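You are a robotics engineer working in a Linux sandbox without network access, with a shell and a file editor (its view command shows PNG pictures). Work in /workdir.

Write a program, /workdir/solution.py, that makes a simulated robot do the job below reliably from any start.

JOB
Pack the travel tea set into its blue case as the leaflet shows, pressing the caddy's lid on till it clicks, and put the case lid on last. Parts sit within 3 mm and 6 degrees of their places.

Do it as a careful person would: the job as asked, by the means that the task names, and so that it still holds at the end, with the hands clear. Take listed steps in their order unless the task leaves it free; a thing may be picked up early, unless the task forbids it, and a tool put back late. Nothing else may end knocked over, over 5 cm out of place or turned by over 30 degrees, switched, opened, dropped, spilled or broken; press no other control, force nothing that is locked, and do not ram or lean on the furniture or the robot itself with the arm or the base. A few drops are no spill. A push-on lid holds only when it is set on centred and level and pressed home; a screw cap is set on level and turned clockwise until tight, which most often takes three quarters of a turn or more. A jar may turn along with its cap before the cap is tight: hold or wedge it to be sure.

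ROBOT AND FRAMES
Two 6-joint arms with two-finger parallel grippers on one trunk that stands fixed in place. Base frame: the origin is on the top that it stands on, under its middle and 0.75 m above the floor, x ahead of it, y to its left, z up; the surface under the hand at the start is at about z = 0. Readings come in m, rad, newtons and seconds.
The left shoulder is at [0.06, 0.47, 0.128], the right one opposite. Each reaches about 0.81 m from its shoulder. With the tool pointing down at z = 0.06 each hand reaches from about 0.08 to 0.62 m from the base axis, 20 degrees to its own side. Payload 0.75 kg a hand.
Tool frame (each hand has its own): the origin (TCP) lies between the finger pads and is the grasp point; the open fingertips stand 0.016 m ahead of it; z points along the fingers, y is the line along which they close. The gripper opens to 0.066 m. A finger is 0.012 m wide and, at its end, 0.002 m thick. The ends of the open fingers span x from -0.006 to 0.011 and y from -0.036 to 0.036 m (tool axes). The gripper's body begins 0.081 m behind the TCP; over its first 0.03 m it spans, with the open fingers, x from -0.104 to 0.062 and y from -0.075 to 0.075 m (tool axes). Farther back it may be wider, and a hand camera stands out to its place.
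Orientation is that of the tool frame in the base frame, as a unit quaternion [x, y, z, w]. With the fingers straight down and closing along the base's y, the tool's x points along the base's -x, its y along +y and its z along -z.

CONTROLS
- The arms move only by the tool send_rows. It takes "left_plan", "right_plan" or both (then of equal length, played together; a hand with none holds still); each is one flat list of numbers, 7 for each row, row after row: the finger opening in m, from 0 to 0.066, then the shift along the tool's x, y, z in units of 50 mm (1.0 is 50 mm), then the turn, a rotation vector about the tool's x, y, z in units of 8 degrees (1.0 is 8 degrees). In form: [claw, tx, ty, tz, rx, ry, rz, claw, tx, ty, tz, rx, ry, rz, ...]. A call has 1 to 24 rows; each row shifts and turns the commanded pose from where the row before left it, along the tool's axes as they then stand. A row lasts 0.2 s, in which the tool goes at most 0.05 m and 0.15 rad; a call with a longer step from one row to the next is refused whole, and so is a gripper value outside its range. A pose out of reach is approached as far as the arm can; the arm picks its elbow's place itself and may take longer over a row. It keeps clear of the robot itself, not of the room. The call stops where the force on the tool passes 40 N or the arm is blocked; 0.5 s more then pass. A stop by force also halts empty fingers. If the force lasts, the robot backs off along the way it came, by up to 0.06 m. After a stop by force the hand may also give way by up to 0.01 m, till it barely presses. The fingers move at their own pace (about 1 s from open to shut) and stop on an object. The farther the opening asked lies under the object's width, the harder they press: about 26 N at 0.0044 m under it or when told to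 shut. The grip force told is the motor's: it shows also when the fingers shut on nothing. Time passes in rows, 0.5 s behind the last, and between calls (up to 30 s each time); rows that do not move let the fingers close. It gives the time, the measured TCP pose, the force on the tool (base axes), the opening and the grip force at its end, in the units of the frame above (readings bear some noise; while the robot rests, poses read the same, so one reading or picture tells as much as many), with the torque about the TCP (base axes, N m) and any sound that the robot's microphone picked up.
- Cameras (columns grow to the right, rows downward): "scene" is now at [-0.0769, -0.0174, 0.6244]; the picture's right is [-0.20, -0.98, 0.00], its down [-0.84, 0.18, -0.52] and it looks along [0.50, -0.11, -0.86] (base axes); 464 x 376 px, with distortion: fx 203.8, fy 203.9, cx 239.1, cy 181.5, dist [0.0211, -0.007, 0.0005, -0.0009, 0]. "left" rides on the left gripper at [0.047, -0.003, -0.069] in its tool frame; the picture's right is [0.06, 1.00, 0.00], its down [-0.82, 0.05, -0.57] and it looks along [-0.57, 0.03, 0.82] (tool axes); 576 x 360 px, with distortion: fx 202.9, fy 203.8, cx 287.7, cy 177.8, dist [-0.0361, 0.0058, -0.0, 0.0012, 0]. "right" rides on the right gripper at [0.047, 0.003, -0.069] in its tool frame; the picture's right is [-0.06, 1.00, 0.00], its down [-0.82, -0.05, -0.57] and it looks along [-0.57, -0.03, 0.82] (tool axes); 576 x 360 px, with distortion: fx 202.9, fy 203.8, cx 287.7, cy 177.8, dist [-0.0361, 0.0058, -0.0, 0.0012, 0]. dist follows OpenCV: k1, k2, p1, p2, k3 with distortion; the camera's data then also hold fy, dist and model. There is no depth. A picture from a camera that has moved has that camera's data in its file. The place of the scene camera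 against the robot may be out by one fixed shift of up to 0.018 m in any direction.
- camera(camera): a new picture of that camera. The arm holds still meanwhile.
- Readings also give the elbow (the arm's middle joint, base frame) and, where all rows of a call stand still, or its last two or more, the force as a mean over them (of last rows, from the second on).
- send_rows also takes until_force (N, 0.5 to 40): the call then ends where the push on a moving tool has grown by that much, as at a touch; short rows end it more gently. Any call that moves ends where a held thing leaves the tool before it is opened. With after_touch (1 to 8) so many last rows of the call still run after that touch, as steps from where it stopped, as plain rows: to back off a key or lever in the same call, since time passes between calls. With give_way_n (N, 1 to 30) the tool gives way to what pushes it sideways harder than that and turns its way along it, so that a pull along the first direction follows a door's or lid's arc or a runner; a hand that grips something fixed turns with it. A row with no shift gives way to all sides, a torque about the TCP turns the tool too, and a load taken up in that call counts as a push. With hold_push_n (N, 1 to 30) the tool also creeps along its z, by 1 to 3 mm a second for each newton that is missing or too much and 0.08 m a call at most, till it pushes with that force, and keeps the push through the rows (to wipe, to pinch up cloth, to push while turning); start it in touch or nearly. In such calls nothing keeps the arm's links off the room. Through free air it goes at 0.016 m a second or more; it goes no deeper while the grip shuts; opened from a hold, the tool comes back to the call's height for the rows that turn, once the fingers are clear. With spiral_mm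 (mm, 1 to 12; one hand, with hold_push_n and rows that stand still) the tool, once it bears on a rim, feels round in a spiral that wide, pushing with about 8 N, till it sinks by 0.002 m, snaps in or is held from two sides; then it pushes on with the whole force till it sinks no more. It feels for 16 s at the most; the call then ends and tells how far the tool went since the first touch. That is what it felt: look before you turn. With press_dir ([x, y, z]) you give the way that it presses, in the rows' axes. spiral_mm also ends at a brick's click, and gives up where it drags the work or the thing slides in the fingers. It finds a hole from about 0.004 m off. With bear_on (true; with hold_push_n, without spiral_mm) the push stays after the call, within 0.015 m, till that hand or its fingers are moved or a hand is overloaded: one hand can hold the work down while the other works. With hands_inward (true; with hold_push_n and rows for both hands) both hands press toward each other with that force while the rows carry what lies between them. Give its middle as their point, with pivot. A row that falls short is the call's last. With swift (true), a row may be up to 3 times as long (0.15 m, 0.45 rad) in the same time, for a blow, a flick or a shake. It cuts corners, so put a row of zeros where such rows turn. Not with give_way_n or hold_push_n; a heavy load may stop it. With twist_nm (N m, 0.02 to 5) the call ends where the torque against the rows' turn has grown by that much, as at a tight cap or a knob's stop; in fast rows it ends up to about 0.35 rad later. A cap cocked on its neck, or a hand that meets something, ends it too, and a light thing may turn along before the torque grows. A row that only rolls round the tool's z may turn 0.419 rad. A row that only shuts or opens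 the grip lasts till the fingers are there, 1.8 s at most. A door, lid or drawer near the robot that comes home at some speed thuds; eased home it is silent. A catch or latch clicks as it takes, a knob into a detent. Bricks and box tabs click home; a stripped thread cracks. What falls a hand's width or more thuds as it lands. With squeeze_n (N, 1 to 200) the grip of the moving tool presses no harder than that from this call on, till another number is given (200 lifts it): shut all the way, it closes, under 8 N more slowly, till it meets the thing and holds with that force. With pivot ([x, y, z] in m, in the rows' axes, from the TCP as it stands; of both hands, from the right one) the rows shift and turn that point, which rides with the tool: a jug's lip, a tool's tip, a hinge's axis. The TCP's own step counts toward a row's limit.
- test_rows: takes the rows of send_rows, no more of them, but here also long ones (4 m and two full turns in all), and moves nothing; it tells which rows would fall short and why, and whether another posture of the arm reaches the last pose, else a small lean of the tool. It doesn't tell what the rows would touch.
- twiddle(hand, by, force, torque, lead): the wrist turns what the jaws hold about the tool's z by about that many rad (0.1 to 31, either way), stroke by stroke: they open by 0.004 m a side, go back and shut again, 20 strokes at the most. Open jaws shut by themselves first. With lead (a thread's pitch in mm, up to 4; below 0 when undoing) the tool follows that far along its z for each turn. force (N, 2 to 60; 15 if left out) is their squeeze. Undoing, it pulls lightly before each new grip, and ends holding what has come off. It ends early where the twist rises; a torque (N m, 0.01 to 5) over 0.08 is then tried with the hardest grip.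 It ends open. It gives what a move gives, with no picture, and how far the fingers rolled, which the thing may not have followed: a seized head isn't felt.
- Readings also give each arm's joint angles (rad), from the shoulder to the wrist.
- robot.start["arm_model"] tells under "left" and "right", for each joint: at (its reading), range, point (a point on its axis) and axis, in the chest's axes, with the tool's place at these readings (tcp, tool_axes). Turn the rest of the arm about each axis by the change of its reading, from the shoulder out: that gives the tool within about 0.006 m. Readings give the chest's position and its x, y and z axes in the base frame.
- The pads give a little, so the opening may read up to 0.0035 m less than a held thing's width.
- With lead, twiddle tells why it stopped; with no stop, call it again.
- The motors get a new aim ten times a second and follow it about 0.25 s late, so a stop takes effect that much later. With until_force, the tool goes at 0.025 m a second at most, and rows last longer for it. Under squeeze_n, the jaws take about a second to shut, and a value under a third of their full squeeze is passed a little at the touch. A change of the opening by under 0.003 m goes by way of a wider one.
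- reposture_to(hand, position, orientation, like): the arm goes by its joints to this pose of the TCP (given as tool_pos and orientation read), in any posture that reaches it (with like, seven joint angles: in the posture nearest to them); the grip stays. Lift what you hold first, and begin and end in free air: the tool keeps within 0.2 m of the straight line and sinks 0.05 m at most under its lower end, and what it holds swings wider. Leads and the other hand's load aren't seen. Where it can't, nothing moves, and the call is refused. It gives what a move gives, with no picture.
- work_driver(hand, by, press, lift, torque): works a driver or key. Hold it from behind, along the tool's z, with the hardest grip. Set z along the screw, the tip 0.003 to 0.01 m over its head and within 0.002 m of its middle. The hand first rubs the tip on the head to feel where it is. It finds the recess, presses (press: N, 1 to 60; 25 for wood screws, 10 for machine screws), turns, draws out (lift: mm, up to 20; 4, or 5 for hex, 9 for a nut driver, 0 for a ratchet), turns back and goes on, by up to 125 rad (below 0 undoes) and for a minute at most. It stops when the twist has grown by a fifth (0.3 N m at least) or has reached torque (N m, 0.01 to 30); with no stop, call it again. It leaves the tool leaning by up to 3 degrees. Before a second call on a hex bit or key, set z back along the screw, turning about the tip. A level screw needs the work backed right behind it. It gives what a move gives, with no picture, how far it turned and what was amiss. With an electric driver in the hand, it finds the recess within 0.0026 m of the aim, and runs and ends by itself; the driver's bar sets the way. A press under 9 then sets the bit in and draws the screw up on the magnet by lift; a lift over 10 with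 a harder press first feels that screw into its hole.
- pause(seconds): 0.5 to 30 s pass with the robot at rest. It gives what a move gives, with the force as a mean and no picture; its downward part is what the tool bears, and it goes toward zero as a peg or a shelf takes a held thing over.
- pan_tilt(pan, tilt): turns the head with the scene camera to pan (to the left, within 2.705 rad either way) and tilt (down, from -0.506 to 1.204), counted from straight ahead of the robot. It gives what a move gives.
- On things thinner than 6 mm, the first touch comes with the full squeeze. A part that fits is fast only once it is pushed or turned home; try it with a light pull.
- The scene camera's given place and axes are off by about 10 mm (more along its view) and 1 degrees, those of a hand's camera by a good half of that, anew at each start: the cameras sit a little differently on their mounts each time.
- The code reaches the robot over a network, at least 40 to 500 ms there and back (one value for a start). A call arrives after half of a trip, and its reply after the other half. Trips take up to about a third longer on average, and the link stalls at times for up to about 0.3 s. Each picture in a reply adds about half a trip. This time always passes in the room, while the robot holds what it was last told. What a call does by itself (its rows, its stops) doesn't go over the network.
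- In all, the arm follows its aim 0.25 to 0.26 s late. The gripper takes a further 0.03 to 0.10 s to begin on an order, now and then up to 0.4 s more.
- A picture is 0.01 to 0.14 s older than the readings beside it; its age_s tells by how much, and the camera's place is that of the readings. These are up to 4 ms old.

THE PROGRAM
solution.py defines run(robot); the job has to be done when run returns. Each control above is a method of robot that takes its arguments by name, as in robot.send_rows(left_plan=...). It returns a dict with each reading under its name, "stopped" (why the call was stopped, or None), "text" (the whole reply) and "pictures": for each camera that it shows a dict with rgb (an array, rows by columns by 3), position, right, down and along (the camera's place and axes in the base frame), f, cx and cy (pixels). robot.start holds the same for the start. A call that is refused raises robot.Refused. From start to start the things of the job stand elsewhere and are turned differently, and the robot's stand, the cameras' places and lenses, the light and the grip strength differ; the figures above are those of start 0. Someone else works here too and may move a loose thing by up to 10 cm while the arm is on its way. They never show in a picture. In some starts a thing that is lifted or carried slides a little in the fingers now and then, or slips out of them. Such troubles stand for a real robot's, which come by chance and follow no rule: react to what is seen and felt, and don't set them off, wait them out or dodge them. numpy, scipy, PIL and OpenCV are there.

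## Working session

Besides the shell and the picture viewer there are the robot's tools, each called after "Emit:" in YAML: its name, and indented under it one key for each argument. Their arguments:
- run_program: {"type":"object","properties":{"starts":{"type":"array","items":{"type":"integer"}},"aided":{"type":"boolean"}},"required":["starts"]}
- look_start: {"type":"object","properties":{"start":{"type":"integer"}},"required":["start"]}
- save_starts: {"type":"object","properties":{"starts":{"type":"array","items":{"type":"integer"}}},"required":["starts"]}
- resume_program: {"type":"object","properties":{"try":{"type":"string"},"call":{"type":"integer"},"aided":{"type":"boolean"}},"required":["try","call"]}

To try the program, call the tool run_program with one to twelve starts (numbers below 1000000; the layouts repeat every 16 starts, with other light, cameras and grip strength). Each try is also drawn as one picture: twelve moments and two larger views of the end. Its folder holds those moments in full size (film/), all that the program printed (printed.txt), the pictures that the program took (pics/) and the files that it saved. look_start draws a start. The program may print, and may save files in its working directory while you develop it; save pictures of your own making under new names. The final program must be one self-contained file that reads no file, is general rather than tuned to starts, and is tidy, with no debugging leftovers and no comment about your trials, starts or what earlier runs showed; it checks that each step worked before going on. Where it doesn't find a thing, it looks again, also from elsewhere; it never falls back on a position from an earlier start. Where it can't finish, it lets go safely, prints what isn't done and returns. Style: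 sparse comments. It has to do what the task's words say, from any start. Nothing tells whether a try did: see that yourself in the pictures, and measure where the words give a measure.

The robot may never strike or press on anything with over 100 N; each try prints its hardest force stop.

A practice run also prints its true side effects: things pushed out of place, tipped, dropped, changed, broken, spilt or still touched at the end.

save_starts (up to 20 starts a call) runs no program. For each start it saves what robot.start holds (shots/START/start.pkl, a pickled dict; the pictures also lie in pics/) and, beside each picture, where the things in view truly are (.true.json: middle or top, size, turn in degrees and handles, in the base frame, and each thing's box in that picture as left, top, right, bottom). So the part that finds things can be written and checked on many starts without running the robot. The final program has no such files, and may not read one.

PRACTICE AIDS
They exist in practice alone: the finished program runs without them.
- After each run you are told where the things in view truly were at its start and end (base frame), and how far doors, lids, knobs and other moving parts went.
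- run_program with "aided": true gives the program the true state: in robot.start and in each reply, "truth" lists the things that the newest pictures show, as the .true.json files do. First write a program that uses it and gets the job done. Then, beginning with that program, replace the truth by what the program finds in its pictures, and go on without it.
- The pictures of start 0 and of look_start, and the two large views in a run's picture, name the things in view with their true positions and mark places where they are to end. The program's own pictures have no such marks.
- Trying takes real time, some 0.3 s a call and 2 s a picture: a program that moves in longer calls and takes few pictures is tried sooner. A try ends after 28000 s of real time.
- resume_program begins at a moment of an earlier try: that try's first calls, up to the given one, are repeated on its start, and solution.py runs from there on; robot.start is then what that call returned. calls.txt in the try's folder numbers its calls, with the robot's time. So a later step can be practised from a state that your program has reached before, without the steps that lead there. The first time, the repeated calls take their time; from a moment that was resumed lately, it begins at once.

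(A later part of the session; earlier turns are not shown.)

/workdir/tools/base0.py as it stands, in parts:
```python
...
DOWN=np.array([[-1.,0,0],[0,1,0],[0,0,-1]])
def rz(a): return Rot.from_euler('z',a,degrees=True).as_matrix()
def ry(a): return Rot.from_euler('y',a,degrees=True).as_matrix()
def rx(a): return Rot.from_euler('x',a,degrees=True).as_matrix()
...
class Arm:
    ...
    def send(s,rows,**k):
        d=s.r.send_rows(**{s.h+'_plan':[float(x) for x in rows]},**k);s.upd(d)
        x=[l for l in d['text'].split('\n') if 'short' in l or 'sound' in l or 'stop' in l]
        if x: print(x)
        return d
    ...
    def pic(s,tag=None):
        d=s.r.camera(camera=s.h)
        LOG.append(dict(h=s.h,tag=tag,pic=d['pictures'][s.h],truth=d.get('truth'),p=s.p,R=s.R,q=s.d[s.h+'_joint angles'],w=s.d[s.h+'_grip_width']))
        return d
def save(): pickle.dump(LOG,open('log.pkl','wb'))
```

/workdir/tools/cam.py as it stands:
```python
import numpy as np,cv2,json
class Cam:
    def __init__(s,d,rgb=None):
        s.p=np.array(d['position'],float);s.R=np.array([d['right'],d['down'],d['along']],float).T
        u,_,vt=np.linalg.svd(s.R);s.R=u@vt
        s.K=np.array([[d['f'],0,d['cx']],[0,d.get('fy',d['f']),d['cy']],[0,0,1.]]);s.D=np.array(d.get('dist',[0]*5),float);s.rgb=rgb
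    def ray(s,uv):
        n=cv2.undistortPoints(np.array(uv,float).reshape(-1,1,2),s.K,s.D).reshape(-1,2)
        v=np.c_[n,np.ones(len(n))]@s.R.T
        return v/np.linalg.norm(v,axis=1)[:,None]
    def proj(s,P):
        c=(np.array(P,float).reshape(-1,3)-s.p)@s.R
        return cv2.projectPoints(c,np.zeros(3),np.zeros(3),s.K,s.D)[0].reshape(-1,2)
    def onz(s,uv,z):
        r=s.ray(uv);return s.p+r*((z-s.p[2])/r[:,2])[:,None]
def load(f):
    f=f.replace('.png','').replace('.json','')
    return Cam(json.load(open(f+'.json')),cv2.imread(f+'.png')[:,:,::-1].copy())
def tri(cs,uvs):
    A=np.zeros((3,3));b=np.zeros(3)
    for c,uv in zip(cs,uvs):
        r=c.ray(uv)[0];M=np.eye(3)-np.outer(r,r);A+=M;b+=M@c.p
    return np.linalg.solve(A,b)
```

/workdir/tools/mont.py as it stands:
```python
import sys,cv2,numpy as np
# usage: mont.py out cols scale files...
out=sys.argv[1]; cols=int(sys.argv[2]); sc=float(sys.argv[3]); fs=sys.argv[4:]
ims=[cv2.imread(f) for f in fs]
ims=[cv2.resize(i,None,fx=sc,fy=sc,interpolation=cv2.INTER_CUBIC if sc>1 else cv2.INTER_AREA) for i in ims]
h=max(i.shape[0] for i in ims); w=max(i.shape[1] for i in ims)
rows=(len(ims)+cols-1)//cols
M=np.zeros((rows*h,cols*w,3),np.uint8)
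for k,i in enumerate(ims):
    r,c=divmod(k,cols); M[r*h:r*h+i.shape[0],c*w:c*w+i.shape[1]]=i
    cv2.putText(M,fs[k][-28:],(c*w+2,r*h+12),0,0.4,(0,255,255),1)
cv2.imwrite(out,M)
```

View /workdir/v/a.png

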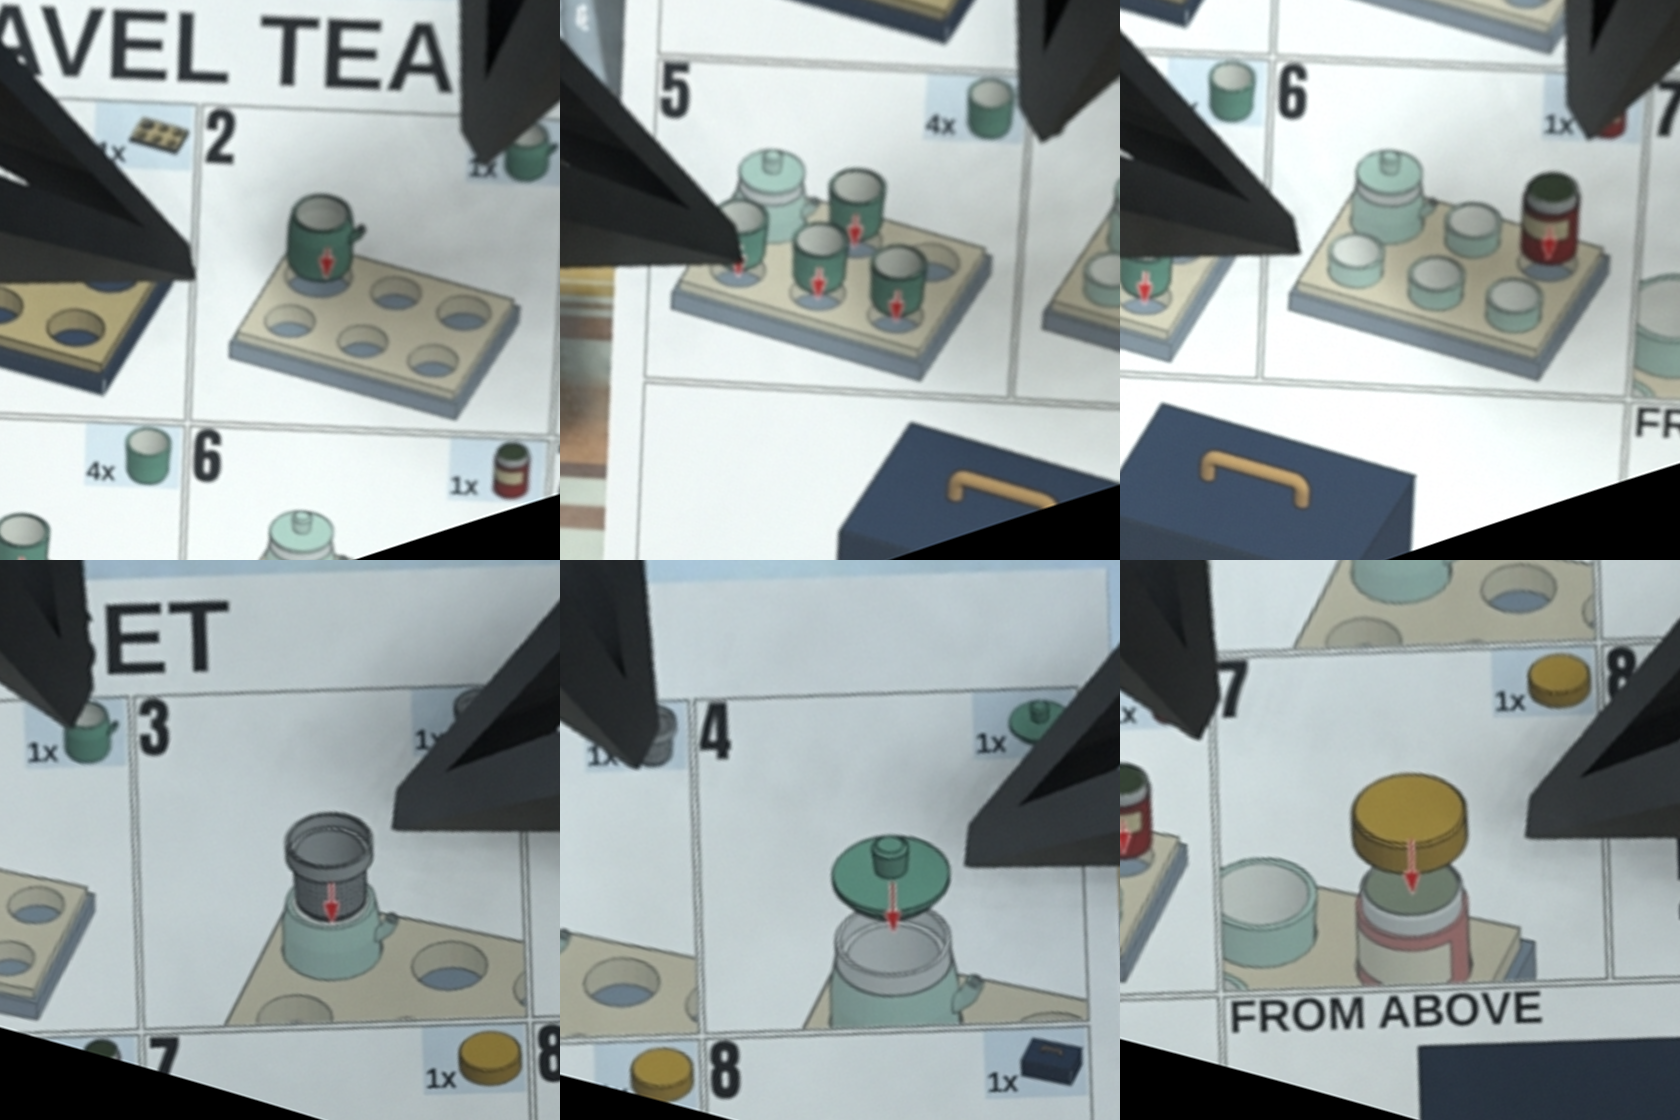

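```bash
cd /workdir
cat > tools/kin.py <<'E'
import numpy as np
from scipy.spatial.transform import Rotation as Rot
def Rz(a): c,s=np.cos(a),np.sin(a);return np.array([[c,-s,0],[s,c,0],[0,0,1.]])
def Ry(a): c,s=np.cos(a),np.sin(a);return np.array([[c,0,s],[0,1.,0],[-s,0,c]])
def SH(s): return np.array([0.06,-0.47*s,0.128])
def fk(q,s,jac=False):
    R0=Rz(s*q[0]);R1=R0@Ry(q[1]);e=SH(s)+R1@[0.06,0,0.3];R2=R1@Ry(q[2]);w=e+0.3*R2[:,2]
    R3=R2@Rz(s*q[3]);R=R3@Ry(q[4])@Rz(s*q[5]);p=w+0.2*R[:,2]
    if not jac: return p,R
    ax=np.array([s*R0[:,2],R0[:,1],R0[:,1],s*R2[:,2],R3[:,1],s*R[:,2]]);pt=np.array([SH(s),SH(s),e,w,w,w])
    return p,R,np.vstack([np.cross(ax,p-pt).T,ax.T])
def ik(p,R,s):
    w=p-0.2*R[:,2]-SH(s);az=np.arctan2(w[1],w[0]);r=np.hypot(w[0],w[1]);d=np.linalg.norm(w);a=np.hypot(.3,.06)
    c=(d*d-a*a-.09)/(2*a*.3)
    if abs(c)>1: return None
    b=np.arccos(c);t=np.arctan2(r,w[2])-np.arctan2(.3*np.sin(b),a+.3*np.cos(b));o=np.arctan2(.06,.3)
    M=(Rz(az)@Ry(t+b)).T@R
    return np.array([s*az,t-o,b+o,s*np.arctan2(M[1,2],M[0,2]),np.arccos(M[2,2]),s*np.arctan2(M[2,1],-M[2,0])])
def q6(q): return np.array(q)[[0,1,3,4,5,6]]
E
python3 - <<'E'
import sys,pickle;sys.path.insert(0,'tools')
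from kin import *
np.set_printoptions(suppress=True,precision=4)
for k in (0,5,6):
  d=pickle.load(open(f'shots/{k}/start.pkl','rb'))
  for h,s in(('left',-1),('right',1)):
    q=q6(d['arm_model'][h]['at']);p,R=fk(q,s);Rm=Rot.from_quat(d[h+'_orientation']).as_matrix()
    print(p-d[h+'_tool_pos'],Rot.from_matrix(R@Rm.T).as_rotvec(),ik(np.array(d[h+'_tool_pos']),Rm,s)-q)
E
cat tools/kin.py tools/base0.py > solution.py; cat >> solution.py <<'E'
def run(robot):
    rng=np.random.default_rng(0);D=[]
    A={h:Arm(robot,h) for h in('left','right')}
    for a in A.values(): a.cp=a.p.copy();a.cR=a.R.copy();a.s=1 if a.h=='right' else -1
    def cgo(a,p,R,still=0,tag=''):
        rv=Rot.from_matrix(R@a.cR.T).as_rotvec()
        n=int(max(np.linalg.norm(p-a.cp)/0.03,np.linalg.norm(rv)/0.13))+1
        rows=[];p0=a.cp;R0=a.cR
        for i in range(1,n+1):
            pi=p0+(p-p0)*i/n;Ri=Rot.from_rotvec(rv*i/n).as_matrix()@R0
            rows+=[a.g,*(a.cR.T@(pi-a.cp)/0.05),*(Rot.from_matrix(a.cR.T@Ri).as_rotvec()/np.radians(8))]
            a.cp,a.cR=pi,Ri
        d=a.send(rows+[a.g,0,0,0,0,0,0]*still)
        D.append(dict(h=a.h,cp=a.cp,cR=a.cR,p=a.p,R=a.R,q=q6(d[a.h+'_joint angles']),F=d[a.h+'_force'],T=d[a.h+'_wrist_torque'],t=d['t'],tag=tag))
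    park={'left':np.array([0.25,0.36,0.25]),'right':np.array([0.25,-0.3,0.28])}
    for h in A: cgo(A[h],park[h],DOWN)
    for h,a in A.items():
        cgo(a,np.array([0.28,-0.08*a.s,0.2]),DOWN)
        k=0
        while k<22:
            p=np.array([rng.uniform(0.24,0.38),-0.04+rng.uniform(-0.09,0.09)-0.05*a.s,rng.uniform(0.11,0.19)])
            R=rz(rng.uniform(-70,70)+(0))@rx(rng.uniform(-8,8))@ry(rng.uniform(-8,8))@DOWN
            if np.linalg.norm(p-0.2*R[:,2]-a.sh)>0.585 or p[1]<-0.14: continue
            k+=1
            cgo(a,p,R,tag='big');a.pic()
            if k%3==0:
                for j in range(3): cgo(a,p,R,still=2,tag='still')
            for j in range(5):
                q=ik(p,R,a.s)+rng.normal(size=6)*0.012
                cgo(a,*fk(q,a.s),tag='small')
        cgo(a,np.array([0.28,-0.08*a.s,0.25]),DOWN)
        cgo(a,park[h],DOWN)
    pickle.dump(D,open('mot.pkl','wb'));save()
E
```

```text
[ 0.0003 -0.0002 -0.0003] [-0.0001  0.0019  0.0006] [ 0.0009 -0.002   0.0016 -0.0015 -0.0008  0.0003]
[ 0.0001  0.0003 -0.0005] [0.0014 0.0014 0.0016] [ 0.0006 -0.0008 -0.0005 -0.0019  0.0016  0.0019]
[ 0.0005  0.     -0.0003] [ 0.0015  0.0006 -0.0005] [ 0.     -0.002   0.0013  0.0011 -0.0005  0.0008]
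[ 0.0001  0.0002 -0.0006] [ 0.0001  0.     -0.0006] [ 0.0001 -0.     -0.0022 -0.0001  0.0023 -0.0006]
[ 0.0001 -0.0002 -0.0004] [0.     0.0004 0.0005] [ 0.     -0.0006 -0.0004 -0.0003  0.0008 -0.0005]
[ 0.0001  0.0005 -0.0004] [0.0006 0.0014 0.0014] [ 0.0002 -0.0017  0.0009 -0.0015  0.0004  0.0015]
```

Emit:
run_program:
  starts: [0]
  aided: true

```text
start 0: the program ran to its end; ended at 341 s after 358 calls; force stops 0; side effects: none; picture: runs/005_start0/film.png
truly, at the start (base frame, m): green tea cup middle [0.225, 0.119, 0.029], turned -165.0 degrees; green tea cup middle [0.095, 0.165, 0.02], turned 20.0 degrees; green tea cup middle [0.162, 0.027, 0.029], turned 161.0 degrees; green tea cup middle [0.378, 0.29, 0.02], turned 39.0 degrees; green travel teapot middle [0.385, 0.198, 0.037], turned -90.0 degrees; steel tea strainer middle [0.385, 0.125, 0.033], turned -90.0 degrees; green teapot lid middle [0.3, 0.205, 0.023], turned -90.0 degrees; red tea caddy middle [0.413, -0.193, 0.04], turned 172.0 degrees; blue case lid middle [0.255, -0.351, 0.069], turned 149.0 degrees; gold caddy lid middle [0.212, -0.078, 0.017], turned -132.0 degrees; tea set case middle [0.35, -0.04, 0.023], turned -90.0 degrees; tea set work board middle [0.3, -0.07, 0.005], turned -90.0 degrees; wooden bead middle [0.243, 0.28, 0.021], turned 10.0 degrees; wooden bead middle [0.251, 0.293, 0.021], turned 135.0 degrees; wooden bead middle [0.229, 0.287, 0.021], turned -14.0 degrees; tea set leaflet middle [0.552, -0.06, 0.133], turned -90.0 degrees
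truly, at the end (base frame, m): green tea cup middle [0.225, 0.119, 0.029], turned -165.0 degrees; green tea cup middle [0.095, 0.165, 0.02], turned 20.0 degrees; green tea cup middle [0.162, 0.027, 0.029], turned 161.0 degrees; green tea cup middle [0.378, 0.29, 0.02], turned 39.0 degrees; green travel teapot middle [0.385, 0.198, 0.037], turned -90.0 degrees; steel tea strainer middle [0.385, 0.125, 0.033], turned -90.0 degrees; green teapot lid middle [0.3, 0.205, 0.023], turned -90.0 degrees; red tea caddy middle [0.413, -0.193, 0.04], turned 172.0 degrees; blue case lid middle [0.255, -0.351, 0.069], turned 149.0 degrees; gold caddy lid middle [0.212, -0.078, 0.017], turned -132.0 degrees; case lid middle [0.234, 0.331, 0.029], turned to -0.0 degrees (shut 0.0, open 170.0); bead case middle [0.234, 0.331, 0.021], turned -117.0 degrees; wooden bead middle [0.251, 0.293, 0.021], turned 135.0 degrees; upper notebook cover middle [0.287, 0.363, 0.014], turned to -0.0 degrees (shut 0.0, open 178.0); notebook middle [0.287, 0.363, 0.01], turned -72.0 degrees; lower notebook cover middle [0.285, 0.361, 0.007], turned to -0.0 degrees (shut 0.0, open 178.0)
truly, parts that move: case lid turns from 0 (shut) to 170 (open) degrees: -0 at the start, -0 to -0 on the way, -0 at the end; upper notebook cover turns from 0 (shut) to 178 (open) degrees: -0 at the start, -0 to -0 on the way, -0 at the end; lower notebook cover turns from 0 (shut) to 178 (open) degrees: -0 at the start, -0 to -0 on the way, -0 at the end
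```

```bash
cd /workdir; ls runs/005_start0; cat > tools/anmot.py <<'E'
import sys,pickle;sys.path.insert(0,'tools')
from kin import *
np.set_printoptions(suppress=True,precision=1,linewidth=200)
D=pickle.load(open(sys.argv[1],'rb'))
for h,s in (('left',-1),('right',1)):
    E=[d for d in D if d['h']==h]
    out=[]
    prev=None
    for i,d in enumerate(E):
        qc=ik(d['cp'],d['cR'],s);q=d['q'];_,_,J=fk(q,s,True);tau=J.T@np.r_[d['F'],d['T']]
        if prev is not None:
            out.append(np.r_[(qc-q)*1000,(q-prev)*1000,tau])
            if i<24 and h=='right': print(d['tag'].ljust(5),(qc-q)*1000,np.clip((q-prev)*1000,-99,99).round(),tau*10)
        prev=q
    out=np.array(out)
    for j in range(6):
        e=out[:,j];m=out[:,6+j];t=out[:,12+j]
        k=np.polyfit(e,t,1)
        print(h,j,'moved+ %.1f+-%.1f  moved- %.1f+-%.1f'%(e[m>3].mean(),e[m>3].std(),e[m<-3].mean(),e[m<-3].std()),'tau/e %.1f off %.2f res %.2f'%(k[0]*1000,k[1],np.std(t-np.polyval(k,e))))
E
python3 tools/anmot.py runs/005_start0/mot.pkl
```

```text
calls.txt
film
film.png
log.pkl
mot.pkl
pics
printed.txt
solution.py
left 0 moved+ 3.5+-2.1  moved- -3.3+-2.5 tau/e -24.2 off -0.02 res 0.34
left 1 moved+ -1.8+-7.2  moved- -21.4+-6.5 tau/e 1.7 off 0.37 res 1.17
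left 2 moved+ 11.0+-7.3  moved- 3.4+-11.3 tau/e -125.3 off 0.90 res 2.16
left 3 moved+ 4.2+-3.5  moved- -0.6+-3.2 tau/e -9.1 off 0.02 res 0.15
left 4 moved+ -2.3+-6.1  moved- -5.8+-6.0 tau/e -32.4 off -0.21 res 1.88
left 5 moved+ 4.8+-3.4  moved- -4.8+-3.4 tau/e -12.4 off -0.00 res 0.05
      [ 3.2  8.8 -9.8 -2.   1.6 10.2] [ 99.  99. -99.  -1. -99.  99.] [-2.8 11.2 34.6 -1.1 21.5 -1.2]
big   [-1.6  5.3  5.5  0.9  1.2 -6.3] [-99.   4.  46.   5. -96. -99.] [  0.5 -14.6 -18.1   0.1  -6.4   0.8]
small [ 4.8  9.3 -5.6 -6.8  0.4 -2.2] [  0.  17.   1. -14.  -5.  -3.] [ 1.8 -0.7 14.8  2.  12.9  1. ]
small [  0.5 -10.6   6.7   3.6   2.6  -4.9] [ 0.  0. 12. 23.  3. -4.] [ -2.9  -6.3 -30.8  -0.9 -20.5   1.1]
small [ -1.8 -16.   -5.2  -6.   -2.3  -3.4] [ -4.   0.  -5. -21.   0.  -1.] [ 2.5 21.4 16.5  2.4  2.   1.3]
small [  0.1 -13.8   3.5   6.5   5.    7.2] [ 0. -1.  2.  0. -7.  1.] [  1.4  -5.1 -33.8  -0.9 -23.7  -1.9]
small [-0.5 -6.1  3.5  0.9  6.2 -1.6] [ 0. -2.  0. 17.  7.  0.] [ -1.3  -4.5 -22.1  -0.9 -14.7   0.4]
big   [-3.5  5.1 -9.6 -3.6  3.8 12.2] [-15.  99. -99.   7.  99.  99.] [ 4.6 17.  38.4  1.1 29.9 -0.8]
small [-1.1 -7.1 -0.5 -7.2 10.2  2.2] [-25.   4.   7.  -3.   3.  10.] [  3.6  -9.8 -26.8   2.  -22.6   0.3]
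small [  6.1   7.1 -10.6  -8.6   8.3  -8.7] [  7.  10.   1. -13.   5.  -2.] [-1.5 17.6 38.3  0.  29.1  0.6]
small [  3.4  -2.9 -13.2   0.9   4.9  -6.7] [ 9.  2. -8. 25.  0. -8.] [ 0.4 20.7 32.1 -0.4 20.8  0.9]
small [-0.2 -7.5 -7.5 -6.1  3.4  9. ] [ 0.  0. -9. -9.  2.  7.] [-1.  18.5 26.8 -0.1 16.8 -1.1]
small [-3.5 -8.8  4.1 -4.1 -2.8  3.7] [ -2.   0. -12. -14. -17.   5.] [ 0.5 -0.7 -1.2  0.3 -0.6 -0.8]
big   [  3.3 -21.8  13.5  -3.2  -2.   -7.9] [ 99. -99.  99. -80. -99. -99.] [  3.8  -2.4 -30.9   1.3 -24.    0.7]
still [  3.3 -21.8  11.5  -3.2  -2.   -6.9] [ 0.  0.  2.  0.  0. -1.] [  0.9  -3.5 -32.8   0.3 -24.9   1.2]
still [  3.3 -19.8  11.5  -3.2  -2.   -6.9] [ 0. -2.  0.  0.  0.  0.] [ -1.4  -3.2 -30.6  -0.3 -23.5   1.4]
still [  3.3 -19.8   9.5  -3.2  -2.   -6.9] [0. 0. 2. 0. 0. 0.] [ -3.1   0.1 -26.6  -0.9 -21.6   1.3]
small [  1.3 -18.4   7.5   5.7   4.5  -6.5] [  0. -18.  10.  21.  -1. -13.] [  3.2  -6.  -35.4   0.3 -26.9   1. ]
small [  0.  -19.5  -7.   -0.1   3.1  -3.3] [  0.  -1.   2. -18.   3.  -3.] [ 0.9 15.2  2.4  2.7 -6.6  1.5]
small [ 5.9  3.1  9.5 -0.6  0.7  6.7] [  1.  10.   9. -14. -15.   3.] [ -3.7 -17.2 -14.5  -2.3  -2.6  -1. ]
small [ -1.8 -17.2  -8.8   0.3   1.    3.1] [-31.   0.  -6.   2.  -9.   0.] [-3.3 15.2 12.4 -1.   2.8 -0.3]
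small [ 3.  -1.7 -6.5  0.4  3.2  3.9] [ 21.   0. -10.   2.  14.   9.] [-3.3 12.7 29.2 -0.8 17.1 -0.8]
big   [-3.2 -7.7  1.3  0.9  7.7 12.6] [ -5. -99.  99.  99.  66.  99.] [  4.1  -1.6 -27.3   1.5 -19.9  -1.4]
right 0 moved+ 3.5+-1.4  moved- -3.5+-2.2 tau/e -33.8 off 0.01 res 0.26
right 1 moved+ 8.1+-4.5  moved- -13.2+-4.6 tau/e -1.9 off 0.46 res 1.04
right 2 moved+ 4.5+-5.3  moved- -9.8+-7.3 tau/e -215.9 off -0.57 res 1.58
right 3 moved+ 3.5+-3.8  moved- -1.9+-3.8 tau/e -8.4 off -0.00 res 0.13
right 4 moved+ 4.8+-4.5  moved- 1.5+-3.9 tau/e -46.5 off 0.19 res 1.68
right 5 moved+ 6.0+-4.0  moved- -7.6+-4.3 tau/e -12.0 off -0.01 res 0.05
```

```bash
cd /workdir; cat > tools/anmot2.py <<'E'
import sys,pickle;sys.path.insert(0,'tools')
from kin import *
from scipy.optimize import least_squares
np.set_printoptions(suppress=True,precision=1,linewidth=200)
D=pickle.load(open(sys.argv[1],'rb'))
for h,s in (('left',-1),('right',1)):
    E=[d for d in D if d['h']==h]
    Q=np.array([d['q'] for d in E]);M=np.diff(Q,axis=0,prepend=Q[:1])
    e=np.array([ik(d['cp'],d['cR'],s) for d in E])-Q
    Js=[fk(q,s,True)[2] for q in Q]
    F=np.array([d['F'] for d in E]);T=np.array([d['T'] for d in E])
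    # F,T as function of per-joint errors
    for name,fun in (('full',lambda J:np.linalg.inv(J.T)),):
        A=np.array([np.c_[fun(J)*ee,fun(J)] for J,ee in zip(Js,e)])
        y=np.c_[F,T];W=np.array([1,1,1,20,20,20])
        x=np.linalg.lstsq((A*W[None,:,None]).reshape(-1,12),(y*W).ravel(),rcond=None)[0]
        print(h,x,(y-A@x).std(0)*W)
    tau=np.array([J[:3].T@f for J,f in zip(Js,F)])
    for j in range(3):
        A=np.c_[e,np.ones(len(e))];x=np.linalg.lstsq(A,tau[:,j],rcond=None)[0];print(j,x,np.std(tau[:,j]-A@x).round(2),np.std(tau[:,j]).round(2))
    for j in range(6):
        b=np.array([d['tag']=='big' for d in E])
        print(j,'big', (e[b&(M[:,j]>0),j]*1000).round(), (e[b&(M[:,j]<0),j]*1000).round())
    print('mean err over time');
    for k in range(0,len(E)-25,25): print((e[k:k+25].mean(0)*1000), np.mean([d['p']-d['cp'] for d in E[k:k+25]],0)*1000)
E
python3 tools/anmot2.py runs/005_start0/mot.pkl
```

```text
left [  9.8  -5.   -4.4  -9.6   4.7 -10.    0.1   0.3   0.3   0.    0.1  -0. ] [4.7 7.9 2.5 2.2 1.8 1.1]
0 [-26.1   4.    5.5 -12.1   7.6 -18.8   0. ] 0.33 0.37
1 [  36.5  -27.7 -141.4  -14.4 -148.5   -1.     0.4] 0.74 1.2
2 [  65.5   93.  -215.1  -36.  -318.3    1.6    1.3] 1.39 2.49
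0 big [ 5.  5.  3. -1.  0.  5.  1. -1. -1.  1.  5.  3.  2.] [ 0. -3. -4. -3.  1. -1. -2. -2.  1.]
1 big [  0.  -2. -31.   0.   6.   7.   2. -13.   3.  -2.] [-27. -28. -25. -19. -31. -22. -25. -22.  -4. -25.  -7. -21.]
2 big [21. 18. 23. 10. 26.  9.  8. 13. 14.  5.  7.  0.  9.] [  1.   4.  -4.  -7.  -9. -17.  20. -10.   3.]
3 big [ 6.  3. -4. 11.  0.  9.  3.  6.  3.  5.] [ 0. -2. -1.  1.  1. -3. -1. -1.  4.  3. -2.  2.]
4 big [-1.  5.  2.  4.  0.  7.  5.  3.  5. -7.] [-14.  -9.  -5. -11.  -5. -16. -21.  -9.  -5.  -9.   6.  -4.]
5 big [13. 13.  4.  9.  5.  7.  8.  9. 11.] [ -3. -12.  -4.  -8.  -5.  -8.   0.  -9.  -5. -13.  -5.  -4.  -4.]
mean err over time
[  0.5 -15.2   9.4   1.5  -5.7  -0.2] [ 1.   0.  -4.8]
[  0.5 -18.1  11.2   0.7  -5.1   1.9] [ 1.1 -1.  -5.1]
[  0.9 -10.    4.4   1.   -2.7  -0.7] [ 0.8  0.2 -3.1]
[ 0.7 -9.4  8.2  2.3 -4.3 -0.4] [ 1.1  0.1 -2. ]
[ -0.8 -12.3   6.4   3.1  -6.4  -1.3] [ 0.   0.4 -4.1]
[-0.1 -9.3  3.9  1.7 -2.9  0.6] [ 0.3  0.2 -3.1]
right [-3.4 -5.7 -7.2 -5.9  3.2 -9.3  0.   0.3  0.2  0.   0.  -0. ] [4.3 6.9 2.6 2.2 1.6 1.1]
0 [-34.4  -2.6   4.1  -9.7   6.6 -12.4  -0. ] 0.27 0.31
1 [   1.2  -42.  -123.2  -14.8  -80.3   -2.2    0.1] 0.49 1.06
2 [   0.7   72.7 -226.2  -35.4 -248.     0.8    0.5] 0.95 2.51
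0 big [3. 4. 3. 3. 2. 1. 6. 2. 3.] [-2. -3. -3. -4. -2. -4. -4. -3. -2. -5. -3. -7. -4.]
1 big [ 5.  5.  5.  5.  6. 10.  9. 12.  2.  8. 20. 14.] [-22.  -8. -11. -15. -11.   5. -19. -14. -18. -11.]
2 big [ 5. 13.  1.  1. 10.  1.  9.  4. -7. 12.  4.] [-10.  -7.  -7.  -5. -16. -13. -18.  -9. -39. -22.]
3 big [ 1. -4.  1.  1. -0.  2.  4.  8.  8.  6.] [-3. -7. -7. -4.  2. -6. -5.  0. -1. -2. -0.  3.]
4 big [ 4.  8. 11.  3.  2.  3.  2.  6.  6.  3. 23. 13.] [ 1. -2. -1. -8.  5.  5. -0. -1.  1.  5.]
5 big [12. 13.  9.  8.  7.  7.  9. 12.  5. 11.  5.  4.] [ -6.  -8. -10. -16.  -7. -16. -12.  -7. -13. -16.]
mean err over time
[ 1.  -7.7 -0.3 -1.7  2.8 -0.1] [ 0.3  0.2 -3.2]
[-0.  -3.4  0.5 -2.5  3.2  1.6] [-0.1  0.6 -1. ]
[ 1.2 -3.8 -1.3  0.5  1.9 -2.1] [ 0.5 -0.5 -1.7]
[ 0.  -0.7 -5.8 -0.4  2.2  2.1] [-0.6 -1.  -1.9]
[ 0.9 -2.3 -6.8  3.   4.6 -1.1] [ 0.5 -1.2 -2.5]
[-0.  -2.6 -7.8  3.9  4.9 -4.1] [ 0.2 -1.1 -3. ]
```

```bash
cd /workdir; cat > tools/anmot3.py <<'E'
import sys,pickle;sys.path.insert(0,'tools')
from kin import *
import cv2
np.set_printoptions(suppress=True,precision=2,linewidth=200)
D=pickle.load(open(sys.argv[1],'rb'))
img=np.full((600,1800,3),255,np.uint8)
for r,(h,s) in enumerate((('left',-1),('right',1))):
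    E=[d for d in D if d['h']==h]
    Q=np.array([d['q'] for d in E]);M=np.diff(Q,axis=0,prepend=Q[:1])
    e=np.array([ik(d['cp'],d['cR'],s) for d in E])-Q
    Js=[fk(q,s,True)[2] for q in Q]
    F=np.array([d['F'] for d in E]);T=np.array([d['T'] for d in E])
    # F = pinv(Jp^T) tau, tau=k*e+c
    for name,fun in (('pinv',lambda J:np.linalg.pinv(J[:3].T)),('first3',lambda J:np.c_[np.linalg.inv(J[:3,:3].T),np.zeros((3,3))])):
        A=np.array([np.c_[fun(J)*ee,fun(J)] for J,ee in zip(Js,e)])
        x=np.linalg.lstsq(A.reshape(-1,12),F.ravel(),rcond=None)[0]
        print(h,name,x,(F-A@x).std(0))
    tau=np.array([np.r_[np.linalg.solve(np.eye(3),J[:3,:3].T@f),J[3:,3:].T@t] for J,f,t in zip(Js,F,T)])
    for j in range(6):
        o=np.array([150+300*j,150+300*r])
        cv2.line(img,(o[0]-140,o[1]),(o[0]+140,o[1]),(200,200,200));cv2.line(img,(o[0],o[1]-140),(o[0],o[1]+140),(200,200,200))
        for k in range(len(e)):
            cv2.circle(img,(int(o[0]+e[k,j]*4000),int(o[1]-tau[k,j]/np.abs(tau[:,j]).max()*130)),2,(0,0,255) if M[k,j]>0.003 else (255,0,0) if M[k,j]<-0.003 else (0,160,0),-1)
cv2.imwrite('v/a.png',img)
E
python3 tools/anmot3.py runs/005_start0/mot.pkl
```

```text
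left pinv [ -35.16 -141.33 -392.24  -34.26 -328.95    0.      0.01    4.65   -7.45    0.      9.25    0.  ] [2.45 4.17 3.25]
left first3 [ -26.84 -109.65  -50.19    0.     -0.      0.     -0.     -0.81    0.7     0.      0.      0.  ] [3.83 6.43 3.48]
right pinv [ -33.45 -121.24 -348.48    5.15 -293.54    0.     -1.17    3.78   -6.86    2.73    8.08   -0.  ] [2.12 3.29 2.47]
right first3 [ -31.55  -84.51 -136.49   -0.     -0.      0.      0.03    0.12   -0.23    0.      0.      0.  ] [2.71 4.29 3.09]
```

View /workdir/v/a.png

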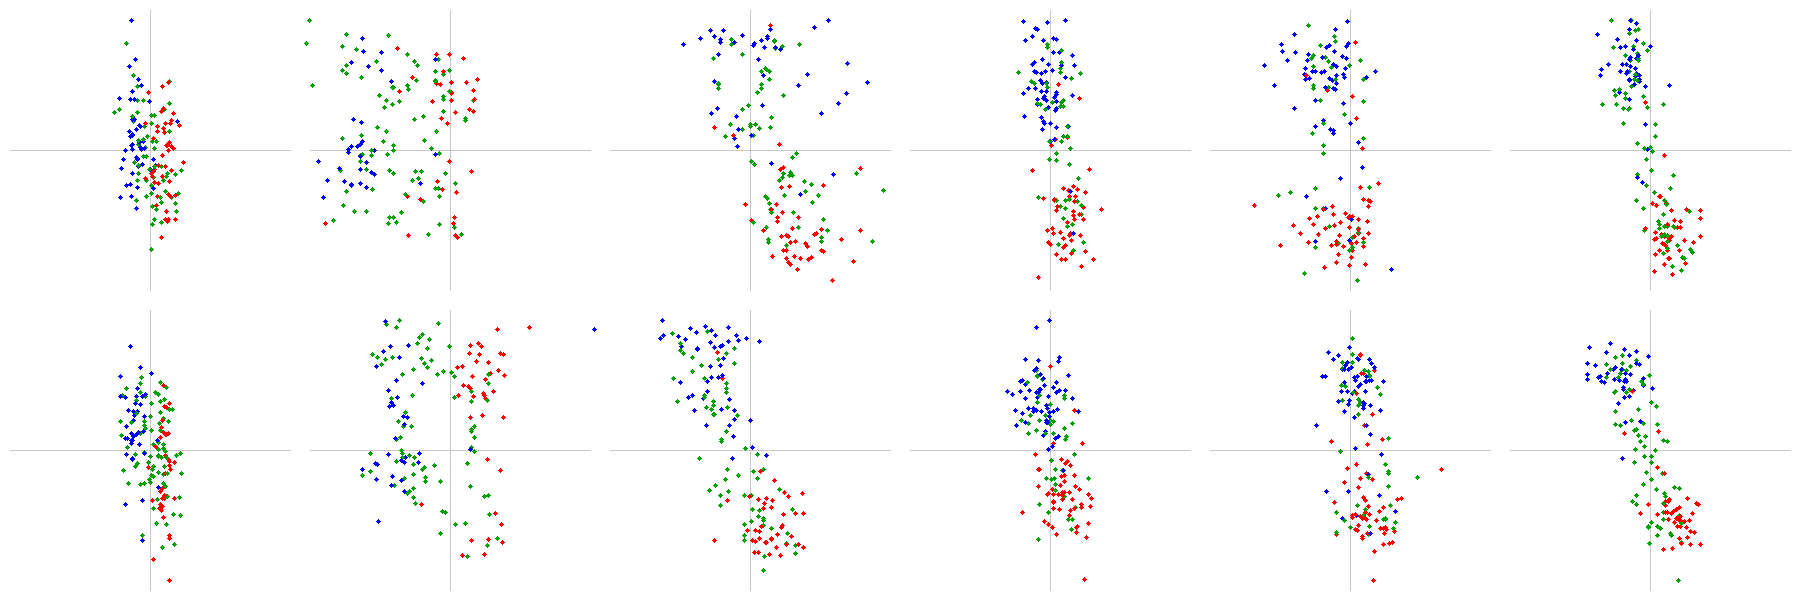

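```bash
cd /workdir; python3 - <<'E'
import sys,pickle;sys.path.insert(0,'tools')
from cam import *
L=pickle.load(open('runs/005_start0/log.pkl','rb'))
ims=[]
for k in (0,3,24,30):
    d=L[k];c=Cam(d['pic'],d['pic']['rgb']);im=cv2.resize(c.rgb[:,:,::-1],None,fx=1.6,fy=1.6,interpolation=cv2.INTER_CUBIC)
    P=[[0.35+a*0.074,-0.04+b*0.108,0.037] for a,b in((1,1),(1,-1),(-1,-1),(-1,1))]
    for u in c.proj(P): cv2.circle(im,tuple((u*1.6).astype(int)),3,(0,0,255),-1)
    ims.append(im);print(d['p'],c.p)
cv2.imwrite('v/a.png',np.vstack([np.hstack(ims[:2]),np.hstack(ims[2:])]))
print([t for t in L[0]['truth'] if 'case' in t['name']][:3])
E
```

```text
[0.325  0.052  0.1544] [ 0.3047 -0.0012  0.2144]
[0.3778 0.0212 0.1205] [0.3305 0.0427 0.1852]
[ 0.3121 -0.066   0.11  ] [ 0.2719 -0.0835  0.1795]
[ 0.2496 -0.1297  0.1365] [ 0.2133 -0.1499  0.2078]
[{'name': 'blue case lid', 'centre': [0.255, -0.351, 0.069], 'size': [0.216, 0.148, 0.119], 'yaw': 149.0, 'tilt': 0, 'foot_top_z': [0.009, 0.128], 'handles': [[0.255, -0.351, 0.12]]}, {'name': 'tea set case', 'centre': [0.35, -0.04, 0.023], 'size': [0.216, 0.148, 0.028], 'yaw': -90.0, 'tilt': 0, 'foot_top_z': [0.009, 0.037]}, {'name': 'case lid', 'centre': [0.234, 0.331, 0.029], 'handles': [[0.197, 0.351, 0.029]], 'moves': 'turns', 'axis': [-0.89, 0.45, 0.0], 'pivot': [0.259, 0.379, 0.029], 'now': -0.0, 'shut_open': [0.0, 170.0]}]
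```

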